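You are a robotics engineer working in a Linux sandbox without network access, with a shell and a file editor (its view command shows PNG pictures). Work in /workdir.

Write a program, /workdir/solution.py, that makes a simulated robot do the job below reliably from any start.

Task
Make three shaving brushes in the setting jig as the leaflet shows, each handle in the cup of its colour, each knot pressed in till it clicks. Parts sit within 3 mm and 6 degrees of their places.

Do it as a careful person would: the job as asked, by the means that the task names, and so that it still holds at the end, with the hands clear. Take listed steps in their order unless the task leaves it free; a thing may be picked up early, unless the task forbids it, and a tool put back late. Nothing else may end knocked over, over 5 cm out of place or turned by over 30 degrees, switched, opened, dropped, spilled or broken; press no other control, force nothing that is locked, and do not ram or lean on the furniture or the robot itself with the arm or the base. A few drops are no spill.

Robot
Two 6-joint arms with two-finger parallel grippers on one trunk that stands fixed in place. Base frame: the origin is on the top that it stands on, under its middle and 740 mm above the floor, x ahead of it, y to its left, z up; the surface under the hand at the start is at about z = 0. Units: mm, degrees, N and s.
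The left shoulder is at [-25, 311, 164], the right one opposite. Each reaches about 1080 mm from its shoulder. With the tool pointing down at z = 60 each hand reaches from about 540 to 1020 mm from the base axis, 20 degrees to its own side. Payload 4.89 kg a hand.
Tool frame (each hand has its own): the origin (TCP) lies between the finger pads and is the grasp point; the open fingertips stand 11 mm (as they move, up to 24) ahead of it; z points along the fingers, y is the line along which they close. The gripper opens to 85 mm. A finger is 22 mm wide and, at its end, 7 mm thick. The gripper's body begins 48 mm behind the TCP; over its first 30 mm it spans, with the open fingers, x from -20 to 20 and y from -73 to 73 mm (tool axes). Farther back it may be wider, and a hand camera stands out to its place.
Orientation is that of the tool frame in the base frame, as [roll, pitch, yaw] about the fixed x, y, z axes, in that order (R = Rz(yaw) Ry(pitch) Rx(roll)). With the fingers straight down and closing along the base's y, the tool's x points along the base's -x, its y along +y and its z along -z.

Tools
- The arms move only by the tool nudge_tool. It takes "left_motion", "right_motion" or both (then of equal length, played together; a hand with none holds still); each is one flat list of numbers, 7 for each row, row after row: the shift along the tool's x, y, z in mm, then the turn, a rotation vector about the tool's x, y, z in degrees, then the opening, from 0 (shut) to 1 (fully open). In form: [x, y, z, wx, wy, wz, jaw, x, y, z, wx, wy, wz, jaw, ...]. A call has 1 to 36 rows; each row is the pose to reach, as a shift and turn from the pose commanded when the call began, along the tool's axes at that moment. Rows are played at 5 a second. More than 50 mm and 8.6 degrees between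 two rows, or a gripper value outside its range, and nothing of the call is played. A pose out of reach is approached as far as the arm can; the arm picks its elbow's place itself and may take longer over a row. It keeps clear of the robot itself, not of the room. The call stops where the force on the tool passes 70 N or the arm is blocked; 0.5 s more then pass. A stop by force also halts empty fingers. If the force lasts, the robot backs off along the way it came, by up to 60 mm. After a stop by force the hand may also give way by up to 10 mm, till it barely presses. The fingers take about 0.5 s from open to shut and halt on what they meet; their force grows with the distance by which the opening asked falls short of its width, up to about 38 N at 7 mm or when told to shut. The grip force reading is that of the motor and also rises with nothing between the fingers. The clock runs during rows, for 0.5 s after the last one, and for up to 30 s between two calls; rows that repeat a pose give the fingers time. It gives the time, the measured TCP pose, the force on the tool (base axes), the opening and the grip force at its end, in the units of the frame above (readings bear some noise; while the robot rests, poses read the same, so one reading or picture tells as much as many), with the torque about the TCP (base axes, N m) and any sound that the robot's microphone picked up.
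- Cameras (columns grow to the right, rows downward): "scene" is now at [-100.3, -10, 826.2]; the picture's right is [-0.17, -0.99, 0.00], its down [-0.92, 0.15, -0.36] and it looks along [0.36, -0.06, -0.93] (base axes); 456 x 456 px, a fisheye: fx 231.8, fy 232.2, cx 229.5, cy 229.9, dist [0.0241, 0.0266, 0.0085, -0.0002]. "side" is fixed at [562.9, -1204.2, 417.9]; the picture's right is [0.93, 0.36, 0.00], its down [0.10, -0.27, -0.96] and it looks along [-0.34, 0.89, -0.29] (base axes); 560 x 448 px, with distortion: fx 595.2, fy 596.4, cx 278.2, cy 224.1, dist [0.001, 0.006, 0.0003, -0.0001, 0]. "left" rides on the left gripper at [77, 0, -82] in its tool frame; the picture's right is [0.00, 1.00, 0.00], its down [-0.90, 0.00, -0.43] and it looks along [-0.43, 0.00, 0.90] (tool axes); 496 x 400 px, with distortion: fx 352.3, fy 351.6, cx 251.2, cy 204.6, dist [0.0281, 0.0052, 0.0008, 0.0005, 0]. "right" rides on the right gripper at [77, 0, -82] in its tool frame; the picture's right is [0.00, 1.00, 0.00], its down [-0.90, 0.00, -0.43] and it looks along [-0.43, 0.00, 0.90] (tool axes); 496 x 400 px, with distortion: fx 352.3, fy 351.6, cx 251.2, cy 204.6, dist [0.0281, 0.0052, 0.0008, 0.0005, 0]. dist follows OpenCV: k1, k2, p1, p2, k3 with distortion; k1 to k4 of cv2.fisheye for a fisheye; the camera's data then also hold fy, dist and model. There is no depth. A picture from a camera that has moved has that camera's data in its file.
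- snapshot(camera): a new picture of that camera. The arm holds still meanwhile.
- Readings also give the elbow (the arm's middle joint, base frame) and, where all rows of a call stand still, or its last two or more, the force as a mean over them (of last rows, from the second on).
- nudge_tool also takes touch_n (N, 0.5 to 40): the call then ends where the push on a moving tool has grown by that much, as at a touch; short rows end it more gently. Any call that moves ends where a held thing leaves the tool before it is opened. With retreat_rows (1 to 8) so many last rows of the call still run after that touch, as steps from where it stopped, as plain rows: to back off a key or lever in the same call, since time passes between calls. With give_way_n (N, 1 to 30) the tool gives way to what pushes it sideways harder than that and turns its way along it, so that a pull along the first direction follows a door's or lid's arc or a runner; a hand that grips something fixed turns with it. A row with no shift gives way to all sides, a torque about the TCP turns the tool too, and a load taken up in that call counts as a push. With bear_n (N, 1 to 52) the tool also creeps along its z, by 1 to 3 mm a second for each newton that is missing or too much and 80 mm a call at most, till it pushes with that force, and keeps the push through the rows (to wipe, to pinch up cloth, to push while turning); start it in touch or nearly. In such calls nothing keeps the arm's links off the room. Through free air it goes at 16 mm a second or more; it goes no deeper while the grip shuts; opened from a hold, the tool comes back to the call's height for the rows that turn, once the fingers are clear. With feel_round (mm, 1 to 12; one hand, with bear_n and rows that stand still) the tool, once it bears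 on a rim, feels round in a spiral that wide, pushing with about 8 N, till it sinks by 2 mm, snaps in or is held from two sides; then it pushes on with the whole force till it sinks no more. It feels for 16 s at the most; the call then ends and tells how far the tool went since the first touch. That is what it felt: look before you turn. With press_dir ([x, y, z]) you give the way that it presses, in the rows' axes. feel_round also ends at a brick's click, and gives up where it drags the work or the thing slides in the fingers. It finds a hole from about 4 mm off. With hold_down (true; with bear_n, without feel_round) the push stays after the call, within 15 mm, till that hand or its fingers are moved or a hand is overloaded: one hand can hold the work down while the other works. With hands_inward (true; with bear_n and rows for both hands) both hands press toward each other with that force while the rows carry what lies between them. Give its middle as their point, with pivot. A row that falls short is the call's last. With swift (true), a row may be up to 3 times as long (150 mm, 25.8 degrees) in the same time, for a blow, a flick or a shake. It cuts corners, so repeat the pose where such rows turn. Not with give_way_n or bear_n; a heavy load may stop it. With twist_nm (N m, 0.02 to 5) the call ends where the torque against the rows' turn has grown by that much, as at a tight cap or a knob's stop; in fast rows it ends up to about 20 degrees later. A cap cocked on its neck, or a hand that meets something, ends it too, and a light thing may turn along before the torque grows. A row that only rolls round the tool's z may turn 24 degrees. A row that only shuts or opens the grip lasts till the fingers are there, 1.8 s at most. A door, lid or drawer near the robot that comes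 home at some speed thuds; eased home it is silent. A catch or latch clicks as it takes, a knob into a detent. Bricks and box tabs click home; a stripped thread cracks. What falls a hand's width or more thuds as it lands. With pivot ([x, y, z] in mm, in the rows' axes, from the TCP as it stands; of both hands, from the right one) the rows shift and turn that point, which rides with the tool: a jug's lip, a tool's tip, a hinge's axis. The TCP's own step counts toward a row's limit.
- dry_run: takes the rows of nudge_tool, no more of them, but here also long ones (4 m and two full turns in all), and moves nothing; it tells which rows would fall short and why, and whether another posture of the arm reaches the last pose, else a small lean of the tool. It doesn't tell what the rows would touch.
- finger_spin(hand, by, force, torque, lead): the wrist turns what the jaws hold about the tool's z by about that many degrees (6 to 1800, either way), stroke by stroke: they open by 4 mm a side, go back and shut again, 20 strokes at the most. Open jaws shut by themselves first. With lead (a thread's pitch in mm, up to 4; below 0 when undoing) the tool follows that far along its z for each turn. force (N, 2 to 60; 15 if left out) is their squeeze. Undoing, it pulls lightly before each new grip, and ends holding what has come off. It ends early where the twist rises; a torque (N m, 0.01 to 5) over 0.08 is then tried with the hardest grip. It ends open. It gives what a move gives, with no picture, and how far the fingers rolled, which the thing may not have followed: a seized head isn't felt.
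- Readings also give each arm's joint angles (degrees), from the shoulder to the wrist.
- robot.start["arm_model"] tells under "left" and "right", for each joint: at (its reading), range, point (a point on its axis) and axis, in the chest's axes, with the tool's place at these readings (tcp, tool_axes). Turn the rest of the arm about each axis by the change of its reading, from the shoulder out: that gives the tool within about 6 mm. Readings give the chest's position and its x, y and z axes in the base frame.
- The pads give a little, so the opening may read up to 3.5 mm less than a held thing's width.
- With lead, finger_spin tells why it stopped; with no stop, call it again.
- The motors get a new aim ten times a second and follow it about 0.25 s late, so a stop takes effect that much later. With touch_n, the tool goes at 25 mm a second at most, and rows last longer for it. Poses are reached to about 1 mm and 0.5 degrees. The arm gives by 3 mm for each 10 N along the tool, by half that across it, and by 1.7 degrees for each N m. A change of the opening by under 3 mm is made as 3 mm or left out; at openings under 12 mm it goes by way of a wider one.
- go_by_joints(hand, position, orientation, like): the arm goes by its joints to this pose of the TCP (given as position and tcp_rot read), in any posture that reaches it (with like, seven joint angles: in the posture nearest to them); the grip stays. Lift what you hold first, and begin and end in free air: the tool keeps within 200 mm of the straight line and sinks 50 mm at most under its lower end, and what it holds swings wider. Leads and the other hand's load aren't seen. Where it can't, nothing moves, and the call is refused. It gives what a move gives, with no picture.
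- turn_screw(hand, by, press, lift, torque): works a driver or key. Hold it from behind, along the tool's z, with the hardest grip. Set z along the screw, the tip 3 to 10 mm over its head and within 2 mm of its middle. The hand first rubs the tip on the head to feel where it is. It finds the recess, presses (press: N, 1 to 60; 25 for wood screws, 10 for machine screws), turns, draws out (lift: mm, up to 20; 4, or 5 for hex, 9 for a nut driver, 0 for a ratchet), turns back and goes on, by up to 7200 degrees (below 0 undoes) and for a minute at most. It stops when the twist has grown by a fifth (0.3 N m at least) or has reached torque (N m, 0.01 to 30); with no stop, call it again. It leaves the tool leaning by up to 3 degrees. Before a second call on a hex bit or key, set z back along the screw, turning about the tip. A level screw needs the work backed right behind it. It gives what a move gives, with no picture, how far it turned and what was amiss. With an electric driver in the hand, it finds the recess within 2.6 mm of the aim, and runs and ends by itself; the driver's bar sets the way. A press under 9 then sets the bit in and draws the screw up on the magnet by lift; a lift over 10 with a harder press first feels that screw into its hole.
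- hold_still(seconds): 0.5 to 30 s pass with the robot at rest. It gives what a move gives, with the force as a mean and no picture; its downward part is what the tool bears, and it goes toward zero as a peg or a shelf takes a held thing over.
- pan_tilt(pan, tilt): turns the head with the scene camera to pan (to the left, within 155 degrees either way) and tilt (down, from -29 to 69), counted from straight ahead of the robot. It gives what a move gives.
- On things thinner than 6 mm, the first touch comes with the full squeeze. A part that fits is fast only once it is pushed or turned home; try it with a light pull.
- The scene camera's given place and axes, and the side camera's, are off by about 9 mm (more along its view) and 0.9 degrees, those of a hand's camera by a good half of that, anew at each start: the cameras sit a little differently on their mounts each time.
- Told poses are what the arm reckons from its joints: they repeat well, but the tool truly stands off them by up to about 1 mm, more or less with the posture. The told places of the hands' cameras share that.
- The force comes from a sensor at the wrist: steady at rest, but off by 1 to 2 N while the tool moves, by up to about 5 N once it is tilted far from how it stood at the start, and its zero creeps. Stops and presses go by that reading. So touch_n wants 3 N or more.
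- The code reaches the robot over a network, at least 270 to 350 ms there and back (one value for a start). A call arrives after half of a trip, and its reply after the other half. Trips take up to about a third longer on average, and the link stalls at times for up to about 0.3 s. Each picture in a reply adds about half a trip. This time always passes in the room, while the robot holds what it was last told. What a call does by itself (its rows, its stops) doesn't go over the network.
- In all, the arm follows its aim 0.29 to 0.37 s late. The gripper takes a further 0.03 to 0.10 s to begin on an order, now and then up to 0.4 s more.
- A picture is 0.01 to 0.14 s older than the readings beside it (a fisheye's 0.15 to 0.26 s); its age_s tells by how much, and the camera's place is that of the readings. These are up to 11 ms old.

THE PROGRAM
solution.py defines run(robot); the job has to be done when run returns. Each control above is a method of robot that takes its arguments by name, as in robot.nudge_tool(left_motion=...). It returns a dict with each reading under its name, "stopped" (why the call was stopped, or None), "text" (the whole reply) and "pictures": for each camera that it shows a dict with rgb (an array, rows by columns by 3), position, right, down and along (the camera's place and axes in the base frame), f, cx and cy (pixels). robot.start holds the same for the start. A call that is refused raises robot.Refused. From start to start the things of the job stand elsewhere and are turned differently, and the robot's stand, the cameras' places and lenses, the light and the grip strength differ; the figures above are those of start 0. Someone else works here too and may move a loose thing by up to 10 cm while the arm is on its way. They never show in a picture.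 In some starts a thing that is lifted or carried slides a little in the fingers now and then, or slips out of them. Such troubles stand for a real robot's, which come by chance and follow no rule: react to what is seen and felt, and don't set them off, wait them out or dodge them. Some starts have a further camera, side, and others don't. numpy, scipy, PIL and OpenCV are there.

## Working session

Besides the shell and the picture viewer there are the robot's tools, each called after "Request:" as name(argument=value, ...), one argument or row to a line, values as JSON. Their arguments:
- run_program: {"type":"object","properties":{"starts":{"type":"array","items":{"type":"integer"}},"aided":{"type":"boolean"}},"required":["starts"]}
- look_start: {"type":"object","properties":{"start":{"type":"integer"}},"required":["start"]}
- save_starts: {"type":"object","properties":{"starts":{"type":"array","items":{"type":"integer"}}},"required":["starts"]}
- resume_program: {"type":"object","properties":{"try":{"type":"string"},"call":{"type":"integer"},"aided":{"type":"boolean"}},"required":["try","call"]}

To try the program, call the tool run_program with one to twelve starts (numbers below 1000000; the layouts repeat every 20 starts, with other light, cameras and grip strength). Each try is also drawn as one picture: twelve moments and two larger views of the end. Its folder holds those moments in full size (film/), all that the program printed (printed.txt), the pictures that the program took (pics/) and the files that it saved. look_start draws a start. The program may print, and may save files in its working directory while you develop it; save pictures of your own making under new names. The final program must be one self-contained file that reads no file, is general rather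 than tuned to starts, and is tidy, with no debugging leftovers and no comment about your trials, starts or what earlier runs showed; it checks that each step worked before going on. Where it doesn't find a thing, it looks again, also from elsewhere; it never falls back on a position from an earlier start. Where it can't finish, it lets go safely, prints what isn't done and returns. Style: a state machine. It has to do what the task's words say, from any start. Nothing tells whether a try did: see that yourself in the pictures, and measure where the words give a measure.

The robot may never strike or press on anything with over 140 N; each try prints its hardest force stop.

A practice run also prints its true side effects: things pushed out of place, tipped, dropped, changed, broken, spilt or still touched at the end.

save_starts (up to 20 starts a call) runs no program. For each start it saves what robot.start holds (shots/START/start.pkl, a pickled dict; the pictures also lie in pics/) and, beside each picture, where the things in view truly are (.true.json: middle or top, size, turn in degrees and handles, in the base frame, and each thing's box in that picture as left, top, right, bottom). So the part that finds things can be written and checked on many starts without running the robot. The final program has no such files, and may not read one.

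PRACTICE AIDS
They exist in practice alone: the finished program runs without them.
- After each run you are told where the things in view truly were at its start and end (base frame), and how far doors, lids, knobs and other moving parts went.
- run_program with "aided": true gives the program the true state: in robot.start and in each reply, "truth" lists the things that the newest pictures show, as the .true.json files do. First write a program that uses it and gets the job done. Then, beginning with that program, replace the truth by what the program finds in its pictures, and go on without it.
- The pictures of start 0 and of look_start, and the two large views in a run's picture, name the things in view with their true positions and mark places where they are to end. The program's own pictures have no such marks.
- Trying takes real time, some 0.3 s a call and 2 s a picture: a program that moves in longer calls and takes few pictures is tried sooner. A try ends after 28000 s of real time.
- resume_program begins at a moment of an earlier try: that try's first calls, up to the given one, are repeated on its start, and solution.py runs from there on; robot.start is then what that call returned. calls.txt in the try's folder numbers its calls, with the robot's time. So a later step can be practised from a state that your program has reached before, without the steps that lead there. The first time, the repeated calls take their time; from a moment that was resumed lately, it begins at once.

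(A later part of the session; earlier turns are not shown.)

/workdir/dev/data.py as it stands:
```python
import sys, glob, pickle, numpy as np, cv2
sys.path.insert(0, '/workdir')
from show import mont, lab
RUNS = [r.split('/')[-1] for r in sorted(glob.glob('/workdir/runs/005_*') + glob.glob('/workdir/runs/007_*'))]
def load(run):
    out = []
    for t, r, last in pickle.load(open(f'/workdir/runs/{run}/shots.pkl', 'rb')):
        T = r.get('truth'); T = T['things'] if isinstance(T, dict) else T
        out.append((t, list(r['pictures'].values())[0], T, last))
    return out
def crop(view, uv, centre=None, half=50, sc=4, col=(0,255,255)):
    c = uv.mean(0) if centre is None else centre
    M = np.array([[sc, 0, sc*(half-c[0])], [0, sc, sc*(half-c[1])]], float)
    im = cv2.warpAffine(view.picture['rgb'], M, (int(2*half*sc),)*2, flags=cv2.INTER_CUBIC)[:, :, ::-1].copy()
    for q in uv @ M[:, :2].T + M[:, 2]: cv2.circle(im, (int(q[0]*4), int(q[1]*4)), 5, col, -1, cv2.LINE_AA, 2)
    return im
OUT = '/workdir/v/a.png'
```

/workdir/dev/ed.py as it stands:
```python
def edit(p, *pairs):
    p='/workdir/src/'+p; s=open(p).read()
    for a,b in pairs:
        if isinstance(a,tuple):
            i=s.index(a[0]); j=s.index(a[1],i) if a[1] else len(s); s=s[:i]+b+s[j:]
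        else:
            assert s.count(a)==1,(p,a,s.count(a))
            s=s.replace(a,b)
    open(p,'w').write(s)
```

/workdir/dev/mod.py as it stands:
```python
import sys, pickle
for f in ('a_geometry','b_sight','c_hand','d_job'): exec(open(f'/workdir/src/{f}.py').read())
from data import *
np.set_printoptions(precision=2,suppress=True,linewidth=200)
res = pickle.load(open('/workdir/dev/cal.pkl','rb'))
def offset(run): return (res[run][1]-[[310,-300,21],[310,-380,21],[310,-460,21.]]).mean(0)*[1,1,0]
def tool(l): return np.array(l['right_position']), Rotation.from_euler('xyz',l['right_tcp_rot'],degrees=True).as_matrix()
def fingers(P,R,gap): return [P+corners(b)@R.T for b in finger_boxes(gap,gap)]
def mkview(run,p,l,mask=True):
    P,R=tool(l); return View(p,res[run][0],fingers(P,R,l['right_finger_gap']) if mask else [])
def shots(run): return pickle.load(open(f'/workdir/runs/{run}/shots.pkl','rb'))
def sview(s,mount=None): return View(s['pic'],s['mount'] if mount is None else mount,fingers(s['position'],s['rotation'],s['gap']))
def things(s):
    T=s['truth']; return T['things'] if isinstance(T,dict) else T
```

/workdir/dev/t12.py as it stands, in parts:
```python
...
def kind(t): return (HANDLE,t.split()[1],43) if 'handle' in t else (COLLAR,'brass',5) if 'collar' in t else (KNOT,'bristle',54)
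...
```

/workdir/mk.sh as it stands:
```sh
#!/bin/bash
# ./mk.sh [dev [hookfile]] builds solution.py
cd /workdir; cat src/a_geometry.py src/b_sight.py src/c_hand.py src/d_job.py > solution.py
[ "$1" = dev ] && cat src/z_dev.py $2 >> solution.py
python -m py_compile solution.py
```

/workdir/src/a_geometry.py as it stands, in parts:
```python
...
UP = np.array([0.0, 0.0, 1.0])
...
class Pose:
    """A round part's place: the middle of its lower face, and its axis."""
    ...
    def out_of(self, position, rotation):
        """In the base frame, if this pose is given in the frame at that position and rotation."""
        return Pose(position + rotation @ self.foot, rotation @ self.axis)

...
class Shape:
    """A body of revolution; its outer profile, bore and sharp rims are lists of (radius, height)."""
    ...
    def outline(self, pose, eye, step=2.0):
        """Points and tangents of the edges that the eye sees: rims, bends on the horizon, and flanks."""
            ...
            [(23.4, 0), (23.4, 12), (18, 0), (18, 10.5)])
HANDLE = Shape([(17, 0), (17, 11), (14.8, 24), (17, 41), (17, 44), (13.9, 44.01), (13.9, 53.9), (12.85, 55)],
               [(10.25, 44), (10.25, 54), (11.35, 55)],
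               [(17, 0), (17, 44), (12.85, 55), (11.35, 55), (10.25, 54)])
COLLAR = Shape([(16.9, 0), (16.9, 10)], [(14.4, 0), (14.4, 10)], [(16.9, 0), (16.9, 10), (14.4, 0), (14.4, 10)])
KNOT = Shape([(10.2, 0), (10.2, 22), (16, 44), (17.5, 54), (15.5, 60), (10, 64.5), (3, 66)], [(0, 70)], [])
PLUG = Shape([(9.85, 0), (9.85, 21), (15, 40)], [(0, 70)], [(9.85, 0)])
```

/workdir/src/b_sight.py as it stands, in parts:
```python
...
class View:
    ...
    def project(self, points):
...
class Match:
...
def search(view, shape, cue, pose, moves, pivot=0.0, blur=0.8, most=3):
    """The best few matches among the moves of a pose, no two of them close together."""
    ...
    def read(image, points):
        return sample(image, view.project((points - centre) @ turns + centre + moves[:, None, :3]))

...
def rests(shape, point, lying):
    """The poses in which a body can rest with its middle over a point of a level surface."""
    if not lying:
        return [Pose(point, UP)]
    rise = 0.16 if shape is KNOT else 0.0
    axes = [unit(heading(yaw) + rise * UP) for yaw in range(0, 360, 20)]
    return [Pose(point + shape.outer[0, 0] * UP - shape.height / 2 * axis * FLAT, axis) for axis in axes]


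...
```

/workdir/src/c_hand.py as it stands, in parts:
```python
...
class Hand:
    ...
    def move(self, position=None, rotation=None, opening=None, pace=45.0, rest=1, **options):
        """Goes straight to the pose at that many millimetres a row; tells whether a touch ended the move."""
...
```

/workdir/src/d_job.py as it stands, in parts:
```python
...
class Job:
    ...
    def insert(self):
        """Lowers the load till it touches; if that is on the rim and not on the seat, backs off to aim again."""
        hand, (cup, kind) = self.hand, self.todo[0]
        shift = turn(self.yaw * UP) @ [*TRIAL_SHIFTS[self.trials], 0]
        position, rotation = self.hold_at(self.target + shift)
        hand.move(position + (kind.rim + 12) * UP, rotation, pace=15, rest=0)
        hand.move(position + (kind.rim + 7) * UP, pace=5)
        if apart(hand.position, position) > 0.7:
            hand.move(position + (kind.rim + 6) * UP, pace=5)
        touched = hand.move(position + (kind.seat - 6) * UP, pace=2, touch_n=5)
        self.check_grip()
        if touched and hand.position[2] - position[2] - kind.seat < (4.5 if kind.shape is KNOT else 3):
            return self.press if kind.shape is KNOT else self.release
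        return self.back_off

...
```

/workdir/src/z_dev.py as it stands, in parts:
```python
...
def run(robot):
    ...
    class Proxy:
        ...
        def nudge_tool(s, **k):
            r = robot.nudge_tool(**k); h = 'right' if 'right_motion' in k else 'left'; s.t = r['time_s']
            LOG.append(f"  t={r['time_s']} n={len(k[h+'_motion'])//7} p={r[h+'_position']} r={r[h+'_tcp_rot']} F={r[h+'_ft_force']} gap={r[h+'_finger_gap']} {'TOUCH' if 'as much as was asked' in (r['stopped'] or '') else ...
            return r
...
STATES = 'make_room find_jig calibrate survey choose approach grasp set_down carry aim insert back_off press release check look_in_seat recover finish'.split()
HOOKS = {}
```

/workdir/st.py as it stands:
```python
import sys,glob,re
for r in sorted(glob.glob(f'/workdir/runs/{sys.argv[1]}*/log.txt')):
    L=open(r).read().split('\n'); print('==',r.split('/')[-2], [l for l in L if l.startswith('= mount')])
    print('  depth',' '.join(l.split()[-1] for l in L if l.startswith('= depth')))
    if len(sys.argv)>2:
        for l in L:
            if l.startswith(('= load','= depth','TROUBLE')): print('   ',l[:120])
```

Request:
run_program(
  starts=[3,12,5,7,16,19],
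  aided=true,
)

```text
start 3: the program ran to its end; ended at 482 s after 292 calls; force stops 0; side effects: none; picture: runs/011_start3/film.png
truly, at the start (base frame, mm): black handle middle [390.0, -180.0, 37.0], turned -90.0 degrees; brass collar middle [250.0, -105.0, 14.0], turned -90.0 degrees; red handle middle [250.0, -180.0, 37.0], turned -90.0 degrees; brass collar middle [320.0, -105.0, 14.0], turned -90.0 degrees; green handle middle [320.0, -180.0, 37.0], turned -90.0 degrees; brass collar middle [390.0, -105.0, 14.0], turned -90.0 degrees; white bristle knot middle [320.0, -595.0, 42.0], turned -90.0 degrees; brown bristle knot middle [390.0, -595.0, 42.0], turned -90.0 degrees; black bristle knot middle [250.0, -595.0, 42.0], turned -90.0 degrees; blue work t-shirt middle [107.0, -1003.0, 44.0], its own corners (two of the hem, then the upper outer ends) [[116.0, -1097.0, 3.0], [89.0, -993.0, 2.0], [236.0, -1084.0, 12.0], [48.0, -1072.0, 1.0]], the middle of its top edge [140.0, -893.0, 5.0], 12% lying open; setting jig middle [310.0, -380.0, 21.0], turned -90.0 degrees; shaving brush kit board middle [335.0, -380.0, 11.0], turned -90.0 degrees
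truly, at the end (base frame, mm): black handle middle [309.0, -300.0, 49.0], turned -90.0 degrees; brass collar middle [309.0, -459.0, 70.0], turned -89.0 degrees; red handle middle [309.0, -381.0, 49.0], turned -90.0 degrees; brass collar middle [309.0, -381.0, 70.0], turned -89.0 degrees; green handle middle [309.0, -460.0, 49.0], turned -90.0 degrees; brass collar middle [309.0, -301.0, 70.0], turned -90.0 degrees; white bristle knot middle [309.0, -300.0, 98.0], turned -90.0 degrees; brown bristle knot middle [309.0, -381.0, 98.0], turned -90.0 degrees; black bristle knot middle [309.0, -460.0, 98.0], turned -90.0 degrees; setting jig middle [310.0, -380.0, 21.0], turned -90.0 degrees; shaving brush kit board middle [335.0, -380.0, 11.0], turned -90.0 degrees; leaflet middle [616.0, -392.0, 133.0], turned -90.0 degrees

start 12: the program ran to its end; ended at 491 s after 310 calls; force stops 0; side effects: none; picture: runs/011_start12/film.png
truly, at the start (base frame, mm): black handle middle [390.0, -180.0, 37.0], turned -90.0 degrees; brass collar middle [250.0, -105.0, 14.0], turned -90.0 degrees; red handle middle [250.0, -180.0, 37.0], turned -90.0 degrees; brass collar middle [320.0, -105.0, 14.0], turned -90.0 degrees; green handle middle [320.0, -180.0, 37.0], turned -90.0 degrees; brass collar middle [390.0, -105.0, 14.0], turned -90.0 degrees; white bristle knot middle [320.0, -595.0, 42.0], turned -90.0 degrees; brown bristle knot middle [390.0, -595.0, 42.0], turned -90.0 degrees; black bristle knot middle [250.0, -595.0, 42.0], turned -90.0 degrees; blue work t-shirt middle [107.0, -1003.0, 44.0], its own corners (two of the hem, then the upper outer ends) [[116.0, -1097.0, 3.0], [89.0, -993.0, 2.0], [236.0, -1084.0, 12.0], [48.0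, -1072.0, 1.0]], the middle of its top edge [140.0, -893.0, 5.0], 12% lying open; leaflet middle [615.0, -395.0, 133.0], turned -90.0 degrees
truly, at the end (base frame, mm): black handle middle [309.0, -300.0, 49.0], turned -90.0 degrees; brass collar middle [309.0, -460.0, 70.0], turned -90.0 degrees; red handle middle [309.0, -380.0, 49.0], turned -90.0 degrees; brass collar middle [309.0, -300.0, 70.0], turned -90.0 degrees; green handle middle [309.0, -460.0, 49.0], turned -90.0 degrees; brass collar middle [309.0, -380.0, 70.0], turned -88.0 degrees; white bristle knot middle [309.0, -300.0, 98.0], turned -90.0 degrees; brown bristle knot middle [309.0, -380.0, 98.0], turned -89.0 degrees; black bristle knot middle [309.0, -460.0, 98.0], turned -96.0 degrees; setting jig middle [310.0, -380.0, 21.0], turned -90.0 degrees; shaving brush kit board middle [335.0, -380.0, 11.0], turned -90.0 degrees; leaflet middle [615.0, -395.0, 133.0], turned -90.0 degrees
retry white knot 8.9
retry black knot 8.8
retry black knot 8.0

start 5: the program ran to its end; ended at 463 s after 291 calls; force stops 0; side effects: none; picture: runs/011_start5/film.png
truly, at the start (base frame, mm): black handle middle [390.0, -180.0, 37.0], turned -90.0 degrees; brass collar middle [250.0, -105.0, 14.0], turned -90.0 degrees; red handle middle [250.0, -180.0, 37.0], turned -90.0 degrees; brass collar middle [320.0, -105.0, 14.0], turned -90.0 degrees; green handle middle [320.0, -180.0, 37.0], turned -90.0 degrees; brass collar middle [390.0, -105.0, 14.0], turned -90.0 degrees; white bristle knot middle [320.0, -595.0, 42.0], turned -90.0 degrees; brown bristle knot middle [390.0, -595.0, 42.0], turned -90.0 degrees; black bristle knot middle [250.0, -595.0, 42.0], turned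 -90.0 degrees; blue work t-shirt middle [107.0, -1003.0, 44.0], its own corners (two of the hem, then the upper outer ends) [[116.0, -1097.0, 3.0], [89.0, -993.0, 2.0], [236.0, -1084.0, 12.0], [48.0, -1072.0, 1.0]], the middle of its top edge [140.0, -893.0, 5.0], 12% lying open
truly, at the end (base frame, mm): black handle middle [310.0, -301.0, 49.0], turned -91.0 degrees; brass collar middle [309.0, -461.0, 70.0], turned -90.0 degrees; red handle middle [309.0, -380.0, 49.0], turned -89.0 degrees; brass collar middle [309.0, -380.0, 70.0], turned -90.0 degrees; green handle middle [310.0, -460.0, 49.0], turned -90.0 degrees; brass collar middle [309.0, -301.0, 70.0], turned -90.0 degrees; white bristle knot middle [310.0, -301.0, 98.0], turned -90.0 degrees; brown bristle knot middle [309.0, -380.0, 98.0], turned -90.0 degrees; black bristle knot middle [310.0, -460.0, 98.0], turned -88.0 degrees; setting jig middle [310.0, -380.0, 21.0], turned -90.0 degrees; shaving brush kit board middle [335.0, -380.0, 11.0], turned -90.0 degrees; leaflet middle [608.0, -422.0, 133.0], turned -88.0 degrees

start 7: the program ran to its end; ended at 473 s after 292 calls; force stops 0; side effects: none; picture: runs/011_start7/film.png
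truly, at the start (base frame, mm): black handle middle [390.0, -180.0, 37.0], turned -90.0 degrees; brass collar middle [250.0, -105.0, 14.0], turned -90.0 degrees; red handle middle [250.0, -180.0, 37.0], turned -90.0 degrees; brass collar middle [320.0, -105.0, 14.0], turned -90.0 degrees; green handle middle [320.0, -180.0, 37.0], turned -90.0 degrees; brass collar middle [390.0, -105.0, 14.0], turned -90.0 degrees; white bristle knot middle [320.0, -595.0, 42.0], turned -90.0 degrees; brown bristle knot middle [390.0, -595.0, 42.0], turned -90.0 degrees; black bristle knot middle [250.0, -595.0, 42.0], turned -90.0 degrees; leaflet middle [605.0, -364.0, 133.0], turned -91.0 degrees; setting jig middle [310.0, -380.0, 21.0], turned -90.0 degrees; shaving brush kit board middle [335.0, -380.0, 11.0], turned -90.0 degrees
truly, at the end (base frame, mm): black handle middle [309.0, -300.0, 49.0], turned -90.0 degrees; brass collar middle [309.0, -461.0, 70.0], turned -90.0 degrees; red handle middle [310.0, -380.0, 49.0], turned -90.0 degrees; brass collar middle [310.0, -380.0, 70.0], turned -90.0 degrees; green handle middle [309.0, -460.0, 49.0], turned -90.0 degrees; brass collar middle [309.0, -300.0, 70.0], turned -90.0 degrees; white bristle knot middle [309.0, -300.0, 98.0], turned -90.0 degrees; brown bristle knot middle [310.0, -380.0, 98.0], turned -90.0 degrees; black bristle knot middle [309.0, -460.0, 98.0], turned -89.0 degrees; setting jig middle [310.0, -380.0, 21.0], turned -90.0 degrees; shaving brush kit board middle [335.0, -380.0, 11.0], turned -90.0 degrees; leaflet middle [605.0, -364.0, 133.0], turned -91.0 degrees

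start 16: the program ran to its end; ended at 458 s after 291 calls; force stops 0; side effects: none; picture: runs/011_start16/film.png
truly, at the start (base frame, mm): black handle middle [390.0, -180.0, 37.0], turned -90.0 degrees; brass collar middle [250.0, -105.0, 14.0], turned -90.0 degrees; red handle middle [250.0, -180.0, 37.0], turned -90.0 degrees; brass collar middle [320.0, -105.0, 14.0], turned -90.0 degrees; green handle middle [320.0, -180.0, 37.0], turned -90.0 degrees; brass collar middle [390.0, -105.0, 14.0], turned -90.0 degrees; white bristle knot middle [320.0, -595.0, 42.0], turned -90.0 degrees; brown bristle knot middle [390.0, -595.0, 42.0], turned -90.0 degrees; black bristle knot middle [250.0, -595.0, 42.0], turned -90.0 degrees; leaflet middle [613.0, -401.0, 133.0], turned -89.0 degrees; setting jig middle [310.0, -380.0, 21.0], turned -90.0 degrees; shaving brush kit board middle [335.0, -380.0, 11.0], turned -90.0 degrees; blue work t-shirt middle [107.0, -1003.0, 44.0], its own corners (two of the hem, then the upper outer ends) [[116.0, -1097.0, 3.0], [89.0, -993.0, 2.0], [236.0, -1084.0, 12.0], [48.0, -1072.0, 1.0]], the middle of its top edge [140.0, -893.0, 5.0], 12% lying open
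truly, at the end (base frame, mm): black handle middle [309.0, -300.0, 49.0], turned -90.0 degrees; brass collar middle [309.0, -460.0, 70.0], turned -89.0 degrees; red handle middle [309.0, -380.0, 49.0], turned -91.0 degrees; brass collar middle [309.0, -380.0, 70.0], turned -90.0 degrees; green handle middle [309.0, -460.0, 49.0], turned -90.0 degrees; brass collar middle [309.0, -300.0, 70.0], turned -90.0 degrees; white bristle knot middle [309.0, -300.0, 98.0], turned -91.0 degrees; brown bristle knot middle [309.0, -380.0, 98.0], turned -88.0 degrees; black bristle knot middle [309.0, -460.0, 98.0], turned -90.0 degrees; setting jig middle [310.0, -380.0, 21.0], turned -90.0 degrees; shaving brush kit board middle [335.0, -380.0, 11.0], turned -90.0 degrees; leaflet middle [613.0, -401.0, 133.0], turned -89.0 degrees

start 19: the program ran to its end; ended at 506 s after 304 calls; force stops 0; side effects: none; picture: runs/011_start19/film.png
truly, at the start (base frame, mm): black handle middle [390.0, -180.0, 37.0], turned -90.0 degrees; brass collar middle [250.0, -105.0, 14.0], turned -90.0 degrees; red handle middle [250.0, -180.0, 37.0], turned -90.0 degrees; brass collar middle [320.0, -105.0, 14.0], turned -90.0 degrees; green handle middle [320.0, -180.0, 37.0], turned -90.0 degrees; brass collar middle [390.0, -105.0, 14.0], turned -90.0 degrees; white bristle knot middle [320.0, -595.0, 42.0], turned -90.0 degrees; brown bristle knot middle [390.0, -595.0, 42.0], turned -90.0 degrees; black bristle knot middle [250.0, -595.0, 42.0], turned -90.0 degrees; blue work t-shirt middle [107.0, -1003.0, 44.0], its own corners (two of the hem, then the upper outer ends) [[116.0, -1097.0, 3.0], [89.0, -993.0, 2.0], [236.0, -1084.0, 12.0], [48.0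, -1072.0, 1.0]], the middle of its top edge [140.0, -893.0, 5.0], 12% lying open; leaflet middle [600.0, -380.0, 133.0], turned -90.0 degrees
truly, at the end (base frame, mm): black handle middle [309.0, -300.0, 49.0], turned -90.0 degrees; brass collar middle [309.0, -460.0, 70.0], turned -90.0 degrees; red handle middle [309.0, -380.0, 49.0], turned -90.0 degrees; brass collar middle [309.0, -380.0, 70.0], turned -89.0 degrees; green handle middle [309.0, -460.0, 49.0], turned -90.0 degrees; brass collar middle [309.0, -300.0, 70.0], turned -89.0 degrees; white bristle knot middle [309.0, -300.0, 98.0], turned -90.0 degrees; brown bristle knot middle [309.0, -380.0, 98.0], turned -90.0 degrees; black bristle knot middle [309.0, -460.0, 98.0], turned -90.0 degrees; setting jig middle [310.0, -380.0, 21.0], turned -90.0 degrees; shaving brush kit board middle [335.0, -380.0, 11.0], turned -90.0 degrees; leaflet middle [600.0, -380.0, 133.0], turned -90.0 degrees
retry white knot 8.7
retry brown knot 9.4
```

```bash
cd /workdir; python st.py 011; python st.py 011_start12 v | tail -16; python st.py 011_start19 v | tail -24; grep -B3 -A12 -m1 "^aim ('black', 'white" runs/011_start19/log.txt
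```

```text
== 011_start12 ['= mount [ 1.9 -3.2  5.7 -0.1  0.2 -0.3] cups [[310.3, -299.5, 21.1], [310.3, -379.5, 21.1], [310.5, -459.5, 21.1]]']
  depth -0.3 -0.4 -0.9 0.2 2.2 -0.0 8.9 1.2 1.3 8.8 8.0 0.3
== 011_start16 ['= mount [ 2.4 -2.5 -3.1  0.1 -0.3 -0.2] cups [[310.0, -460.1, 21.3], [309.8, -380.1, 21.3], [309.8, -300.1, 21.3]]']
  depth -0.2 -0.4 -0.7 0.5 -0.0 -0.4 1.3 0.8 1.4
== 011_start19 ['= mount [-9.4 -7.1 -2.2  0.4 -0.3 -0.7] cups [[310.1, -379.5, 21.4], [310.3, -459.6, 21.4], [310.1, -299.6, 21.4]]']
  depth -0.8 -0.5 -0.5 -0.1 -0.2 -0.4 8.7 0.5 9.4 1.8 1.2
== 011_start3 ['= mount [-1.  -8.4 10.8  0.2  0.6 -0.2] cups [[310.8, -460.3, 21.0], [310.6, -380.2, 21.0], [310.7, -300.2, 21.0]]']
  depth 0.6 0.1 0.8 0.1 0.6 0.4 1.8 2.2 1.7
== 011_start5 ['= mount [-4.1  3.7 13.1 -0.6 -0.4  0.1] cups [[310.1, -380.1, 21.0], [310.0, -460.1, 21.0], [310.3, -300.1, 21.0]]']
  depth -0.4 0.2 -0.0 -0.1 0.1 0.1 1.4 0.8 0.8
== 011_start7 ['= mount [-0.3  0.5 -1.1  0.2  0.4  0. ] cups [[310.1, -460.0, 21.2], [310.0, -379.9, 21.2], [310.3, -300.0, 21.2]]']
  depth 0.0 -0.2 -0.6 0.2 0.4 0.4 1.0 1.1 0.9
    = depth -0.0
    = load [-0.1 -0.1 57.3] [-0.1  0.1] 
    = load [-0.8  0.2 57.6] [0.8 0.2] target [ 308.8 -299.3   21.1]
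    = depth 8.9
    = load [-0.7  0.2 57.7] [0.7 0.2] target [ 308.8 -299.5   21.1]
    = depth 1.2
    = load [ 0.5  0.1 57.3] [-0.1 -0.1] 
    = load [ 0.1  0.2 57.5] [0.3 0.2] target [ 309.1 -379.4   21.1]
    = depth 1.3
    = load [-0.6 -0.  57.3] [0.1 0. ] 
    = load [-0.8  3.5 57.2] [-0.  -3.4] target [ 309.1 -459.6   21.1]
    = depth 8.8
    = load [-0.6  3.4 57.7] [-0.2 -3.3] target [ 309.2 -459.8   21.1]
    = depth 8.0
    = load [-1.1  3.5 57.5] [ 0.  -3.4] target [ 309.5 -459.8   21.1]
    = depth 0.3
    = load [-0.6  0.  43.5] [0.5 0.2] target [ 310.4 -459.6   21.4]
    = depth -0.5
    = load [-0.4 -0.  24.5] [0.  0.2] 
    = load [-0.4  0.2 24.4] [0.6 0.1] target [ 309.2 -299.8   21.4]
    = depth -0.1
    = load [-0.1 -0.  24.2] [0. 0.] 
    = load [-0.6  0.1 24.3] [ 0.1 -0. ] target [ 309.2 -379.6   21.4]
    = depth -0.2
    = load [-0.   0.  24.7] [-0.2 -0.1] 
    = load [-0.3 -0.3 24.8] [-0.1 -0.1] target [ 309.2 -460.1   21.4]
    = depth -0.4
    = load [-0.5 -0.1 57.3] [0.  0.1] 
    = load [-0.   0.3 57.8] [ 0.5 -0.4] target [ 309.2 -299.6   21.4]
    = depth 8.7
    = load [ 0.1  0.1 57.7] [ 0.8 -0.5] target [ 308.8 -300.    21.4]
    = depth 0.5
    = load [ 0.6 -0.  57.6] [-0.2  0. ] 
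    = load [-0.3  0.2 57.2] [ 0.7 -0.6] target [ 309.3 -379.8   21.4]
    = depth 9.4
    = load [-0.4  0.2 56.8] [ 0.8 -0.7] target [ 309.6 -379.9   21.4]
    = depth 1.8
    = load [ 0.3  0.  57.3] [ 0.1 -0. ] 
    = load [-0.   0.7 57.4] [ 0.5 -1.1] target [ 309.1 -460.    21.4]
    = depth 1.2
  t=351.2 n=4 p=[361.1, -509.1, 90.3] r=[179.9, 0.0, -180.0] F=[-0.4, -1.4, -0.8] gap=35.6  
  t=354.0 n=9 p=[360.1, -299.6, 90.1] r=[179.8, 0.2, -179.6] F=[-0.1, -0.8, 0.4] gap=35.6  
  t=355.9 n=4 p=[360.4, -299.4, 145.1] r=[-179.8, 0.2, 180.0] F=[-0.6, -1.0, -0.6] gap=35.6  
aim ('black', 'white knot')
  SNAP 44
= load [-0.   0.3 57.8] [ 0.5 -0.4] target [ 309.2 -299.6   21.4]
insert ('black', 'white knot')
  t=358.3 n=4 p=[308.6, -300.3, 145.5] r=[-179.8, 0.2, 180.0] F=[-0.4, -0.5, -0.9] gap=35.6  
  t=359.8 n=2 p=[308.8, -300.2, 141.2] r=[-179.8, 0.2, 180.0] F=[0.0, -0.3, -0.3] gap=35.6  
  t=362.2 n=14 p=[309.4, -300.0, 131.9] r=[-179.8, 0.2, 180.0] F=[-0.5, -0.5, 0.2] gap=35.6 TOUCH 
= depth 8.7
back_off ('black', 'white knot')
  t=364.3 n=5 p=[309.1, -299.8, 146.1] r=[-179.8, 0.2, 180.0] F=[-0.4, -1.0, -0.4] gap=35.6  
  t=366.3 n=5 p=[361.8, -299.6, 145.9] r=[180.0, -0.2, -179.5] F=[-0.6, -0.7, -0.7] gap=35.6  
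aim ('black', 'white knot')
  SNAP 45
```

```bash
cd /workdir; cat > st2.py <<'EOF'
import sys,glob,re,numpy as np
np.set_printoptions(precision=1,suppress=True,linewidth=200)
def vec(s): return np.array([float(x) for x in re.findall(r'-?\d+\.?\d*',s)])
for r in sorted(glob.glob(f'/workdir/runs/{sys.argv[1]}*/log.txt')):
    L=open(r).read().split('\n'); print('==',r.split('/')[-2])
    for i,l in enumerate(L):
        if l.startswith('insert'):
            a=L[i-1]; ld=vec(a[:a.index('target')]); tg=vec(a[a.index('target'):])
            j=next(j for j in range(i,len(L)) if L[j].startswith('= depth'))
            p=vec(re.search(r'p=\[.*?\]',L[j-1])[0]); F=vec(re.search(r'F=\[.*?\]',L[j-1])[0]); p0=vec(re.search(r'p=\[.*?\]',L[j-2])[0])
            k=next((k for k in range(j,len(L)) if '~ locate' in L[k]),None); c=vec(L[k])
            want=tg[:2]+[ld[0],-ld[1]]
            if sys.argv[2] in l: print(l[7:32].ljust(25),'load',ld,'tg',tg[:2],'pre',p0[:2]-want,'at',p[:2]-want,'F',F,L[j][8:],'then',c[:2]-tg[:2] if L[j+1].startswith(('rel','press')) else '')
EOF
python st2.py 011 handle | head -16;  python st2.py 011 knot
```

```text
== 011_start12
('black', 'black handle') load [-0.9  0.3 44.2  0.3  0.2] tg [ 310.2 -299.4] pre [0.3 0. ] at [0.4 0.5] F [ 0.4 -0.3  0.8] -0.3 then [-0.8  0.1]
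('red', 'red handle')     load [-0.8  0.2 43.5  0.5  0. ] tg [ 310.1 -379.4] pre [0.  0.2] at [ 0.4 -0.2] F [ 0.1 -0.1  0.9] -0.4 then [-0.5  0.1]
('green', 'green handle') load [-0.7  0.3 44.  -0.   0.2] tg [ 310.5 -459.4] pre [ 0.1 -0.1] at [ 0.4 -0.3] F [ 0.3 -0.1  0.3] -0.9 then [-0.9 -0.4]
== 011_start16
('black', 'black handle') load [-0.9 -0.3 43.4  0.6  0.2] tg [ 309.6 -300.1] pre [-0.2  0.4] at [0.3 0.4] F [0.6 0.1 1.2] -0.2 then [-1.   0.3]
('red', 'red handle')     load [-0.3 -0.5 44.1  0.8  0.1] tg [ 309.6 -380.4] pre [-0.1  0.1] at [0.1 0.2] F [0.8 0.1 1.1] -0.4 then [-0.7  0.4]
('green', 'green handle') load [-0.3 -0.1 43.7  0.5  0.1] tg [ 309.9 -459.9] pre [-0.1  0.5] at [ 0.  -0.1] F [0.5 0.  0.6] -0.7 then [-1.1 -0.1]
== 011_start19
('black', 'black handle') load [-1.3  0.4 43.7  0.5 -0.2] tg [ 310.  -299.6] pre [-0.7  0. ] at [0.7 0.3] F [-0.5 -0.2  0.1] -0.8 then [-0.6 -0.1]
('red', 'red handle')     load [-0.7  0.1 43.4  0.6  0.1] tg [ 310.2 -379.6] pre [-0.2 -0.3] at [0.2 0.1] F [ 0.2 -0.3  0.2] -0.5 then [-0.8 -0.1]
('green', 'green handle') load [-0.6  0.  43.5  0.5  0.2] tg [ 310.4 -459.6] pre [-0.1 -0.1] at [0.3 0. ] F [ 0.4 -0.8  0.5] -0.5 then [-2.6 -1.7]
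== 011_start3
('black', 'black handle') load [-0.4  0.2 42.5  1.   0. ] tg [ 310.7 -299.9] pre [-0.2 -0. ] at [-0.1  0.2] F [ 0.  -0.6  1. ] 0.6 then [-0.8 -0.1]
('red', 'red handle')     load [-0.4  0.4 42.8  0.9 -0. ] tg [ 310.6 -380.1] pre [-0.4  0.1] at [-0.1  0. ] F [ 0.4 -0.5  0.4] 0.1 then [-0.7 -0.4]
('green', 'green handle') load [-0.5  0.2 43.   0.9 -0.2] tg [ 310.6 -460.5] pre [0.3 0.3] at [ 0.4 -0.1] F [ 0.6 -0.6  0.9] 0.8 then [-0.5  0.3]
== 011_start12
('black', 'white knot')   load [-0.8  0.2 57.6  0.8  0.2] tg [ 308.8 -299.3] pre [-0.2 -0.1] at [ 0.4 -0.1] F [ 0.7  0.4 -0.6] 8.9 then 
('black', 'white knot')   load [-0.7  0.2 57.7  0.7  0.2] tg [ 308.8 -299.5] pre [-0.1 -0.1] at [0.4 0.4] F [1.5 0.2 0.9] 1.2 then [ 0.  -0.1]
('red', 'brown knot')     load [ 0.1  0.2 57.5  0.3  0.2] tg [ 309.1 -379.4] pre [ 0.4 -0.4] at [ 0.4 -0.1] F [ 0.6 -0.3  1.4] 1.3 then [ 0.5 -0.2]
('green', 'black knot')   load [-0.8  3.5 57.2 -0.  -3.4] tg [ 309.1 -459.6] pre [0.4 3. ] at [-0.3  3.2] F [ 0.7 -0.1  0.2] 8.8 then 
('green', 'black knot')   load [-0.6  3.4 57.7 -0.2 -3.3] tg [ 309.2 -459.8] pre [-0.5  3.5] at [-0.2  3. ] F [ 0.7 -0.2 -0.3] 8.0 then 
('green', 'black knot')   load [-1.1  3.5 57.5  0.  -3.4] tg [ 309.5 -459.8] pre [1.4 3.8] at [1.8 3.4] F [1.1 0.2 0.9] 0.3 then [ 0.  -0.6]
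== 011_start16
('black', 'white knot')   load [-0.4  0.5 57.4  0.3 -0.4] tg [ 308.9 -299.7] pre [0.6 0. ] at [ 0.3 -0.1] F [0.7 0.1 1.3] 1.3 then [-0.4 -0.5]
('red', 'brown knot')     load [-1.   4.  56.5  0.8 -4. ] tg [ 308.4 -380.4] pre [0.9 4.5] at [1.3 3.9] F [1.1 0.5 1.3] 0.8 then [ 0.2 -0.1]
('green', 'black knot')   load [-0.8 -0.  57.2  0.3 -0. ] tg [ 308.8 -460.2] pre [-0.2  0.5] at [ 0.3 -0.1] F [0.1 0.1 1.4] 1.4 then [ 0.6 -0.4]
== 011_start19
('black', 'white knot')   load [-0.   0.3 57.8  0.5 -0.4] tg [ 309.2 -299.6] pre [-0.4 -0.3] at [ 0.2 -0.1] F [-0.5 -0.5  0.2] 8.7 then 
('black', 'white knot')   load [ 0.1  0.1 57.7  0.8 -0.5] tg [ 308.8 -300. ] pre [-0.2  0.3] at [0.5 0.3] F [ 0.2 -0.4  0.8] 0.5 then [ 0.2 -0.3]
('red', 'brown knot')     load [-0.3  0.2 57.2  0.7 -0.6] tg [ 309.3 -379.8] pre [-0.3 -0.7] at [ 0.1 -0.7] F [-0.9 -1.  -0.5] 9.4 then 
('red', 'brown knot')     load [-0.4  0.2 56.8  0.8 -0.7] tg [ 309.6 -379.9] pre [0.3 0.1] at [0.6 0.1] F [-0.4 -0.9  0.9] 1.8 then [-0.2  0.2]
('green', 'black knot')   load [-0.   0.7 57.4  0.5 -1.1] tg [ 309.1 -460. ] pre [-0.1  0.3] at [ 0.5 -0.2] F [-0.2 -0.9  0.6] 1.2 then [0.7 0.1]
== 011_start3
('black', 'white knot')   load [-0.5  0.3 57.1  0.7 -0.2] tg [ 309.4 -300. ] pre [-0.5  0.2] at [0.3 0.1] F [ 0.7 -0.5  0.7] 1.8 then [ 0.2 -0.5]
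('red', 'brown knot')     load [-0.3  0.4 57.2  1.1 -0.2] tg [ 309.9 -380.5] pre [0.3 0.1] at [ 0.1 -0.2] F [ 0.5 -0.2  1. ] 2.2 then [ 0.1 -0.4]
('green', 'black knot')   load [-0.2  0.4 57.1  0.8 -0.3] tg [ 310.  -460.5] pre [ 0.7 -0.3] at [0.3 0. ] F [ 0.7 -0.2  1.6] 1.7 then [-0.1  0.7]
== 011_start5
('black', 'white knot')   load [-0.5  0.3 57.4  0.2 -0.7] tg [ 310.  -300.7] pre [0.3 0.2] at [0.5 0. ] F [0.  0.2 2.1] 1.4 then [-0.9  0.7]
('red', 'brown knot')     load [-0.7  0.3 57.8 -2.   0.8] tg [ 310.  -380.2] pre [-1.5 -1. ] at [-1.3 -1.1] F [0.5 0.2 2.8] 0.8 then [-1.2  0.2]
('green', 'black knot')   load [-1.5 -4.2 56.4  0.5  3.9] tg [ 309.6 -460.1] pre [ 0.7 -4.3] at [ 1.  -4.1] F [0.  0.  2.4] 0.8 then [ 0.2 -0.8]
== 011_start7
('black', 'white knot')   load [-0.9  0.2 57.4  0.5 -0.5] tg [ 308.9 -300. ] pre [-0.1 -0.5] at [ 0.4 -0.3] F [ 0.3 -0.2  1.3] 1.0 then [-0.4 -0.3]
('red', 'brown knot')     load [-0.5 -0.4 57.3  0.1  0.4] tg [ 309.3 -380. ] pre [0.3 0.5] at [0.5 0.4] F [0.8 0.4 0.4] 1.1 then [-0.1 -0.2]
('green', 'black knot')   load [-0.6 -0.3 57.   0.3  0.2] tg [ 309.9 -460. ] pre [-0.4 -0.2] at [ 0.7 -0.6] F [ 0.  -0.7  1.4] 0.9 then [-0.2 -0.7]
```

```bash
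cd /workdir/dev; cat > t27.py <<'EOF'
from mod import *
ims=[]
for run in ('011_start7','011_start16'):
    S=[s for s in shots(run) if s['state']=='aim']
    for s in (S[1],S[4],S[6],S[8]):
        v=sview(s); n=s['thing'][0]; sh=HANDLE if 'handle' in n else COLLAR if n=='collar' else PLUG
        p=Pose(*s['load']).out_of(s['position'],s['rotation'])
        ims.append(crop(v,v.project(sh.outline(p,v.eye,3)[0]),centre=v.project(p.foot),half=55,sc=3.2))
cv2.imwrite(OUT,np.vstack([np.hstack(ims[:4]),np.hstack(ims[4:])]))
EOF
python t27.py
```

```text
(no output)
```

View /workdir/v/a.png

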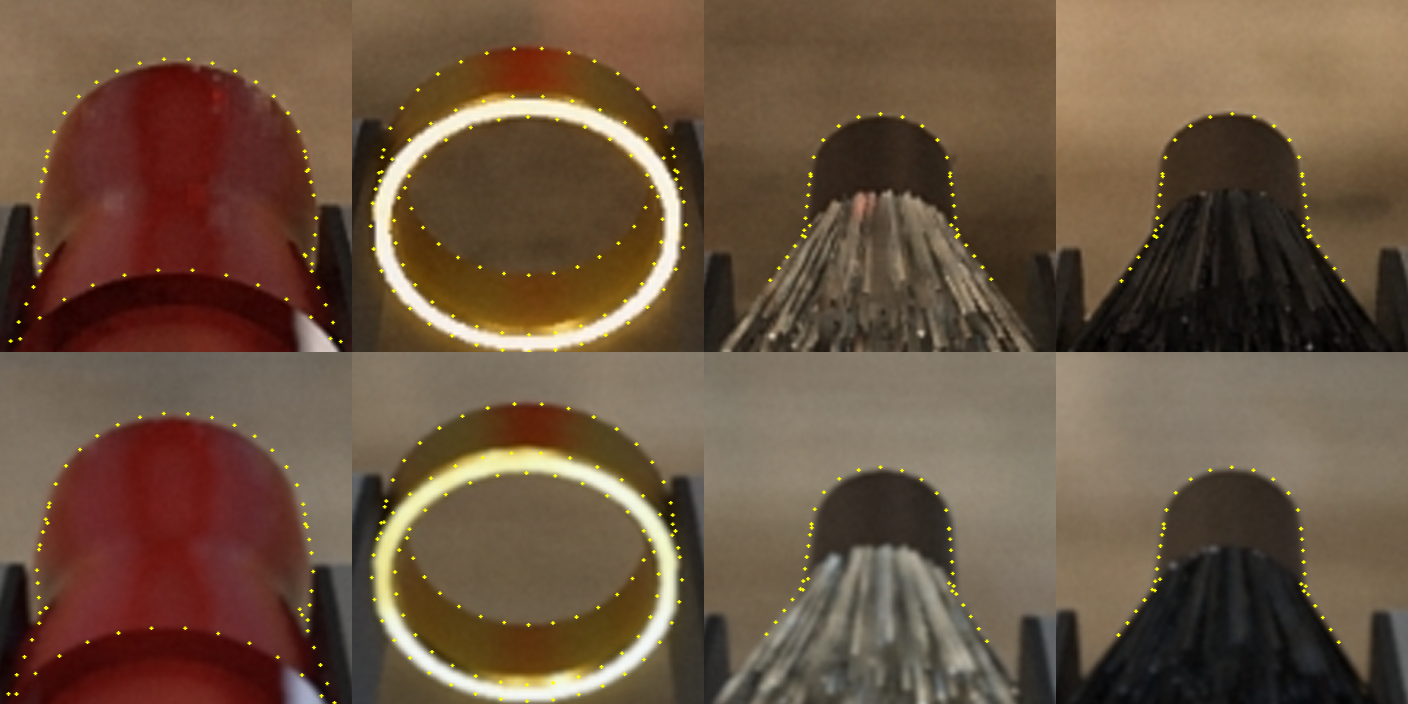

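```bash
cd /workdir/dev; python - <<'EOF'
from ed import edit
edit('a_geometry.py',
('HANDLE = Shape([(17, 0), (17, 11),','HANDLE = Shape([(16, 0), (17, 1.1), (17, 11),'),
('[(17, 0), (17, 44), (12.85, 55)','[(17, 1.1), (17, 44), (12.85, 55)'),
('PLUG = Shape([(9.85, 0), (9.85, 21), (15, 40)], [(0, 70)], [(9.85, 0)])','PLUG = Shape([(9, 0), (9.85, 0.9), (9.85, 21), (15, 40)], [(0, 70)], [(9.85, 0.9)])'))
edit('b_sight.py',('shape.outer[0, 0] * UP','shape.outer[1, 0] * UP'))
edit('d_job.py',
('''        touched = hand.move(position + (kind.seat - 6) * UP, pace=2, touch_n=5)
''','''        touched = hand.move(position + (kind.seat - 8) * UP, pace=2, touch_n=10 if kind.shape is KNOT else 5)
'''))
edit('z_dev.py',("            r = robot.nudge_tool(**k); h =","            r = NUDGE[0](robot, job, cur[0], k); h ="),
("HOOKS = {}","HOOKS = {}\nNUDGE = [lambda robot, job, state, k: robot.nudge_tool(**k)]"))
EOF
cat > hook_drop.py <<'EOF'
PLAN = {}
def _nudge(robot, job, state, k):
    if not PLAN:
        rng = PLAN['rng'] = np.random.default_rng(int(abs(robot.start['pictures']['right']['rgb'].astype(int).sum())))
        PLAN['steps'] = {9 - int(rng.integers(3)): 0, 6 - int(rng.integers(3)): 0, 3 - int(rng.integers(3)): 0}
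        for n in PLAN['steps']: PLAN['steps'][n] = int(rng.integers(1, 4))
    n, rng = len(job.todo), PLAN['rng']
    if state == 'carry' and n in PLAN['steps']:
        PLAN['steps'][n] -= 1
        if PLAN['steps'][n] <= 0:
            del PLAN['steps'][n]
            rows = np.reshape(k['right_motion'], (-1, 7)).copy(); cut = int(rng.integers(len(rows))) + 1
            rows = list(rows[:cut]); tilt = rng.normal(size=3) * [1, 1, 0]; tilt *= 7 / np.linalg.norm(tilt); m = int(rng.integers(0, 5))
            if rows[-1][2] < -5 and cut < 3: m = min(m, 3)
            for _ in range(m): rows.append(rows[-1] + [0, 0, -3, *tilt, 0])
            rows += [np.r_[rows[-1][:6], 0.62]] * 3
            rows += [rows[-1] + [0, 0, -25 * i, 0, 0, 0, 0] for i in (1, 2)]
            rows += [np.r_[rows[-1][:6], 0]] * 3
            r = robot.nudge_tool(right_motion=[float(x) for x in np.ravel(rows)])
            print('DROP', job.todo[0][1].name, r['right_position'], 'tilt', 7 * m)
            return {**r, 'stopped': 'the held thing left the tool'}
    return robot.nudge_tool(**k)
NUDGE[0] = _nudge
EOF
cd ..; ./mk.sh dev dev/hook_drop.py
```

```text
(no output)
```

Request:
run_program(
  starts=[5,7,16,9],
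  aided=true,
)

```text
start 5: the program ran to its end; ended at 1054 s after 514 calls; force stops 0; side effects: none; picture: runs/012_start5/film.png
truly, at the start (base frame, mm): black handle middle [390.0, -180.0, 37.0], turned -90.0 degrees; brass collar middle [250.0, -105.0, 14.0], turned -90.0 degrees; red handle middle [250.0, -180.0, 37.0], turned -90.0 degrees; brass collar middle [320.0, -105.0, 14.0], turned -90.0 degrees; green handle middle [320.0, -180.0, 37.0], turned -90.0 degrees; brass collar middle [390.0, -105.0, 14.0], turned -90.0 degrees; white bristle knot middle [320.0, -595.0, 42.0], turned -90.0 degrees; brown bristle knot middle [390.0, -595.0, 42.0], turned -90.0 degrees; black bristle knot middle [250.0, -595.0, 42.0], turned -90.0 degrees; blue work t-shirt middle [107.0, -1003.0, 44.0], its own corners (two of the hem, then the upper outer ends) [[116.0, -1097.0, 3.0], [89.0, -993.0, 2.0], [236.0, -1084.0, 12.0], [48.0, -1072.0, 1.0]], the middle of its top edge [140.0, -893.0, 5.0], 12% lying open
truly, at the end (base frame, mm): black handle middle [311.0, -300.0, 49.0], turned -92.0 degrees; brass collar middle [310.0, -380.0, 70.0], turned -88.0 degrees; red handle middle [310.0, -380.0, 49.0], turned -73.0 degrees; brass collar middle [309.0, -460.0, 70.0], turned -85.0 degrees; green handle middle [310.0, -460.0, 49.0], turned -90.0 degrees; brass collar middle [310.0, -300.0, 70.0], turned -89.0 degrees; white bristle knot middle [320.0, -595.0, 42.0], turned -90.0 degrees; brown bristle knot middle [310.0, -380.0, 98.0], turned -90.0 degrees; black bristle knot middle [311.0, -300.0, 98.0], turned -90.0 degrees; setting jig middle [310.0, -380.0, 21.0], turned -90.0 degrees; shaving brush kit board middle [335.0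, -380.0, 11.0], turned -90.0 degrees; leaflet middle [608.0, -422.0, 133.0], turned -88.0 degrees
DROP black handle [369.3, -232.4, 138.2] tilt 28
carry: the held thing left the tool
grasp: the red handle is not between the fingers
DROP collar [338.3, -167.3, 111.1] tilt 7
carry: the held thing left the tool
DROP brown knot [375.1, -552.8, 146.2] tilt 14
carry: the held thing left the tool
Not done: the black knot of the brush in the green cup

start 7: the program ran to its end; ended at 938 s after 534 calls; force stops 0; side effects: none; picture: runs/012_start7/film.png
truly, at the start (base frame, mm): black handle middle [390.0, -180.0, 37.0], turned -90.0 degrees; brass collar middle [250.0, -105.0, 14.0], turned -90.0 degrees; red handle middle [250.0, -180.0, 37.0], turned -90.0 degrees; brass collar middle [320.0, -105.0, 14.0], turned -90.0 degrees; green handle middle [320.0, -180.0, 37.0], turned -90.0 degrees; brass collar middle [390.0, -105.0, 14.0], turned -90.0 degrees; white bristle knot middle [320.0, -595.0, 42.0], turned -90.0 degrees; brown bristle knot middle [390.0, -595.0, 42.0], turned -90.0 degrees; black bristle knot middle [250.0, -595.0, 42.0], turned -90.0 degrees; leaflet middle [605.0, -364.0, 133.0], turned -91.0 degrees; setting jig middle [310.0, -380.0, 21.0], turned -90.0 degrees; shaving brush kit board middle [335.0, -380.0, 11.0], turned -90.0 degrees
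truly, at the end (base frame, mm): black handle middle [309.0, -300.0, 49.0], turned -90.0 degrees; brass collar middle [310.0, -460.0, 70.0], turned -86.0 degrees; red handle middle [310.0, -381.0, 49.0], turned -90.0 degrees; brass collar middle [310.0, -381.0, 70.0], turned -92.0 degrees; green handle middle [310.0, -459.0, 49.0], turned 11.0 degrees; brass collar middle [309.0, -300.0, 70.0], turned -89.0 degrees; white bristle knot middle [309.0, -300.0, 98.0], turned -90.0 degrees; brown bristle knot middle [310.0, -381.0, 98.0], turned -89.0 degrees; black bristle knot middle [310.0, -459.0, 98.0], turned -90.0 degrees; setting jig middle [310.0, -380.0, 21.0], turned -90.0 degrees; shaving brush kit board middle [335.0, -380.0, 11.0], turned -90.0 degrees; leaflet middle [605.0, -364.0, 133.0], turned -91.0 degrees
DROP green handle [361.9, -250.4, 128.9] tilt 7
carry: the held thing left the tool
set_down green handle
set_down green handle
grasp: the collar is not between the fingers
DROP collar [319.2, -195.4, 116.3] tilt 21
carry: the held thing left the tool
check: the white knot is not seen in its place
approach: the white knot is no longer where it was seen
grasp: there is no room to take the white knot
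approach: the white knot is no longer where it was seen
DROP brown knot [361.9, -423.1, 149.0] tilt 21
carry: the held thing left the tool

start 16: the program ran to its end; ended at 651 s after 404 calls; force stops 0; side effects: none; picture: runs/012_start16/film.png
truly, at the start (base frame, mm): black handle middle [390.0, -180.0, 37.0], turned -90.0 degrees; brass collar middle [250.0, -105.0, 14.0], turned -90.0 degrees; red handle middle [250.0, -180.0, 37.0], turned -90.0 degrees; brass collar middle [320.0, -105.0, 14.0], turned -90.0 degrees; green handle middle [320.0, -180.0, 37.0], turned -90.0 degrees; brass collar middle [390.0, -105.0, 14.0], turned -90.0 degrees; white bristle knot middle [320.0, -595.0, 42.0], turned -90.0 degrees; brown bristle knot middle [390.0, -595.0, 42.0], turned -90.0 degrees; black bristle knot middle [250.0, -595.0, 42.0], turned -90.0 degrees; leaflet middle [613.0, -401.0, 133.0], turned -89.0 degrees; setting jig middle [310.0, -380.0, 21.0], turned -90.0 degrees; shaving brush kit board middle [335.0, -380.0, 11.0], turned -90.0 degrees; blue work t-shirt middle [107.0, -1003.0, 44.0], its own corners (two of the hem, then the upper outer ends) [[116.0, -1097.0, 3.0], [89.0, -993.0, 2.0], [236.0, -1084.0, 12.0], [48.0, -1072.0, 1.0]], the middle of its top edge [140.0, -893.0, 5.0], 12% lying open
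truly, at the end (base frame, mm): black handle middle [309.0, -300.0, 49.0], turned -90.0 degrees; brass collar middle [309.0, -379.0, 70.0], turned -90.0 degrees; red handle middle [310.0, -379.0, 49.0], turned -100.0 degrees; brass collar middle [309.0, -460.0, 70.0], turned -83.0 degrees; green handle middle [309.0, -460.0, 49.0], turned -90.0 degrees; brass collar middle [309.0, -300.0, 70.0], turned -90.0 degrees; white bristle knot middle [309.0, -300.0, 98.0], turned -90.0 degrees; brown bristle knot middle [310.0, -379.0, 98.0], turned -102.0 degrees; black bristle knot middle [309.0, -460.0, 98.0], turned -90.0 degrees; setting jig middle [310.0, -380.0, 21.0], turned -90.0 degrees; shaving brush kit board middle [335.0, -380.0, 11.0], turned -90.0 degrees; leaflet middle [613.0, -401.0, 133.0], turned -89.0 degrees
DROP red handle [361.2, -314.9, 177.3] tilt 21
carry: the held thing left the tool
set_down red handle
set_down red handle
DROP collar [344.1, -187.8, 119.5] tilt 28
carry: the held thing left the tool
DROP brown knot [390.1, -595.0, 143.5] tilt 7
carry: the held thing left the tool

start 9: the program ran to its end; ended at 1373 s after 794 calls; force stops 0; side effects: none; picture: runs/012_start9/film.png
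truly, at the start (base frame, mm): black handle middle [390.0, -180.0, 37.0], turned -90.0 degrees; brass collar middle [250.0, -105.0, 14.0], turned -90.0 degrees; red handle middle [250.0, -180.0, 37.0], turned -90.0 degrees; brass collar middle [320.0, -105.0, 14.0], turned -90.0 degrees; green handle middle [320.0, -180.0, 37.0], turned -90.0 degrees; brass collar middle [390.0, -105.0, 14.0], turned -90.0 degrees; white bristle knot middle [320.0, -595.0, 42.0], turned -90.0 degrees; brown bristle knot middle [390.0, -595.0, 42.0], turned -90.0 degrees; black bristle knot middle [250.0, -595.0, 42.0], turned -90.0 degrees; setting jig middle [310.0, -380.0, 21.0], turned -90.0 degrees; shaving brush kit board middle [335.0, -380.0, 11.0], turned -90.0 degrees; leaflet middle [617.0, -376.0, 133.0], turned -90.0 degrees
truly, at the end (base frame, mm): black handle middle [301.0, -339.0, 49.0], turned -90.0 degrees; brass collar middle [244.0, -145.0, 14.0], turned -91.0 degrees; red handle middle [399.0, -509.0, 26.0], turned 163.0 degrees; brass collar middle [369.0, -377.0, 14.0], turned 66.0 degrees; green handle middle [300.0, -499.0, 49.0], turned -91.0 degrees; brass collar middle [302.0, -339.0, 70.0], turned -88.0 degrees; white bristle knot middle [362.0, -301.0, 42.0], turned -135.0 degrees; brown bristle knot middle [379.0, -636.0, 42.0], turned -91.0 degrees; black bristle knot middle [239.0, -635.0, 42.0], turned -91.0 degrees; setting jig middle [301.0, -420.0, 21.0], turned -91.0 degrees; shaving brush kit board middle [326.0, -421.0, 11.0], turned -91.0 degrees; leaflet middle [617.0, -376.0, 133.0], turned -90.0 degrees
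DROP red handle [362.0, -314.2, 168.8] tilt 0
carry: the held thing left the tool
grasp: there is no room to take the red handle
grasp: there is no room to take the red handle
grasp: there is no room to take the red handle
grasp: there is no room to take the red handle
grasp: there is no room to take the red handle
grasp: there is no room to take the red handle
grasp: there is no room to take the red handle
grasp: there is no room to take the red handle
grasp: there is no room to take the red handle
grasp: there is no room to take the red handle
grasp: there is no room to take the red handle
DROP collar [337.8, -167.2, 140.9] tilt 21
carry: the held thing left the tool
aim: the place for the collar is not seen
set_down collar
aim: the place for the collar is not seen
set_down collar
aim: the place for the collar is not seen
set_down collar
aim: the place for the collar is not seen
set_down collar
aim: the place for the collar is not seen
set_down collar
aim: the place for the collar is not seen
set_down collar
aim: the place for the collar is not seen
set_down collar
aim: the place for the collar is not seen
set_down collar
aim: the place for the collar is not seen
set_down collar
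aim: the place for the collar is not seen
set_down collar
aim: the place for the collar is not seen
set_down: stopped in row 7 (right hand): the held thing left the tool; the commanded pose is now the measured one
aim: the place for the white knot is not seen
set_down: stopped in row 5 (right hand): the held thing left the tool; the commanded pose is now the measured one
set_down white knot
set_down white knot
aim: the place for the white knot is not seen
set_down white knot
aim: the place for the white knot is not seen
set_down white knot
aim: the place for the white knot is not seen
Not done: the red handle of the brush in the red cup
Not done: the collar of the brush in the red cup
Not done: the brown knot of the brush in the red cup
Not done: the collar of the brush in the green cup
Not done: the black knot of the brush in the green cup
Not done: the white knot of the brush in the black cup
```

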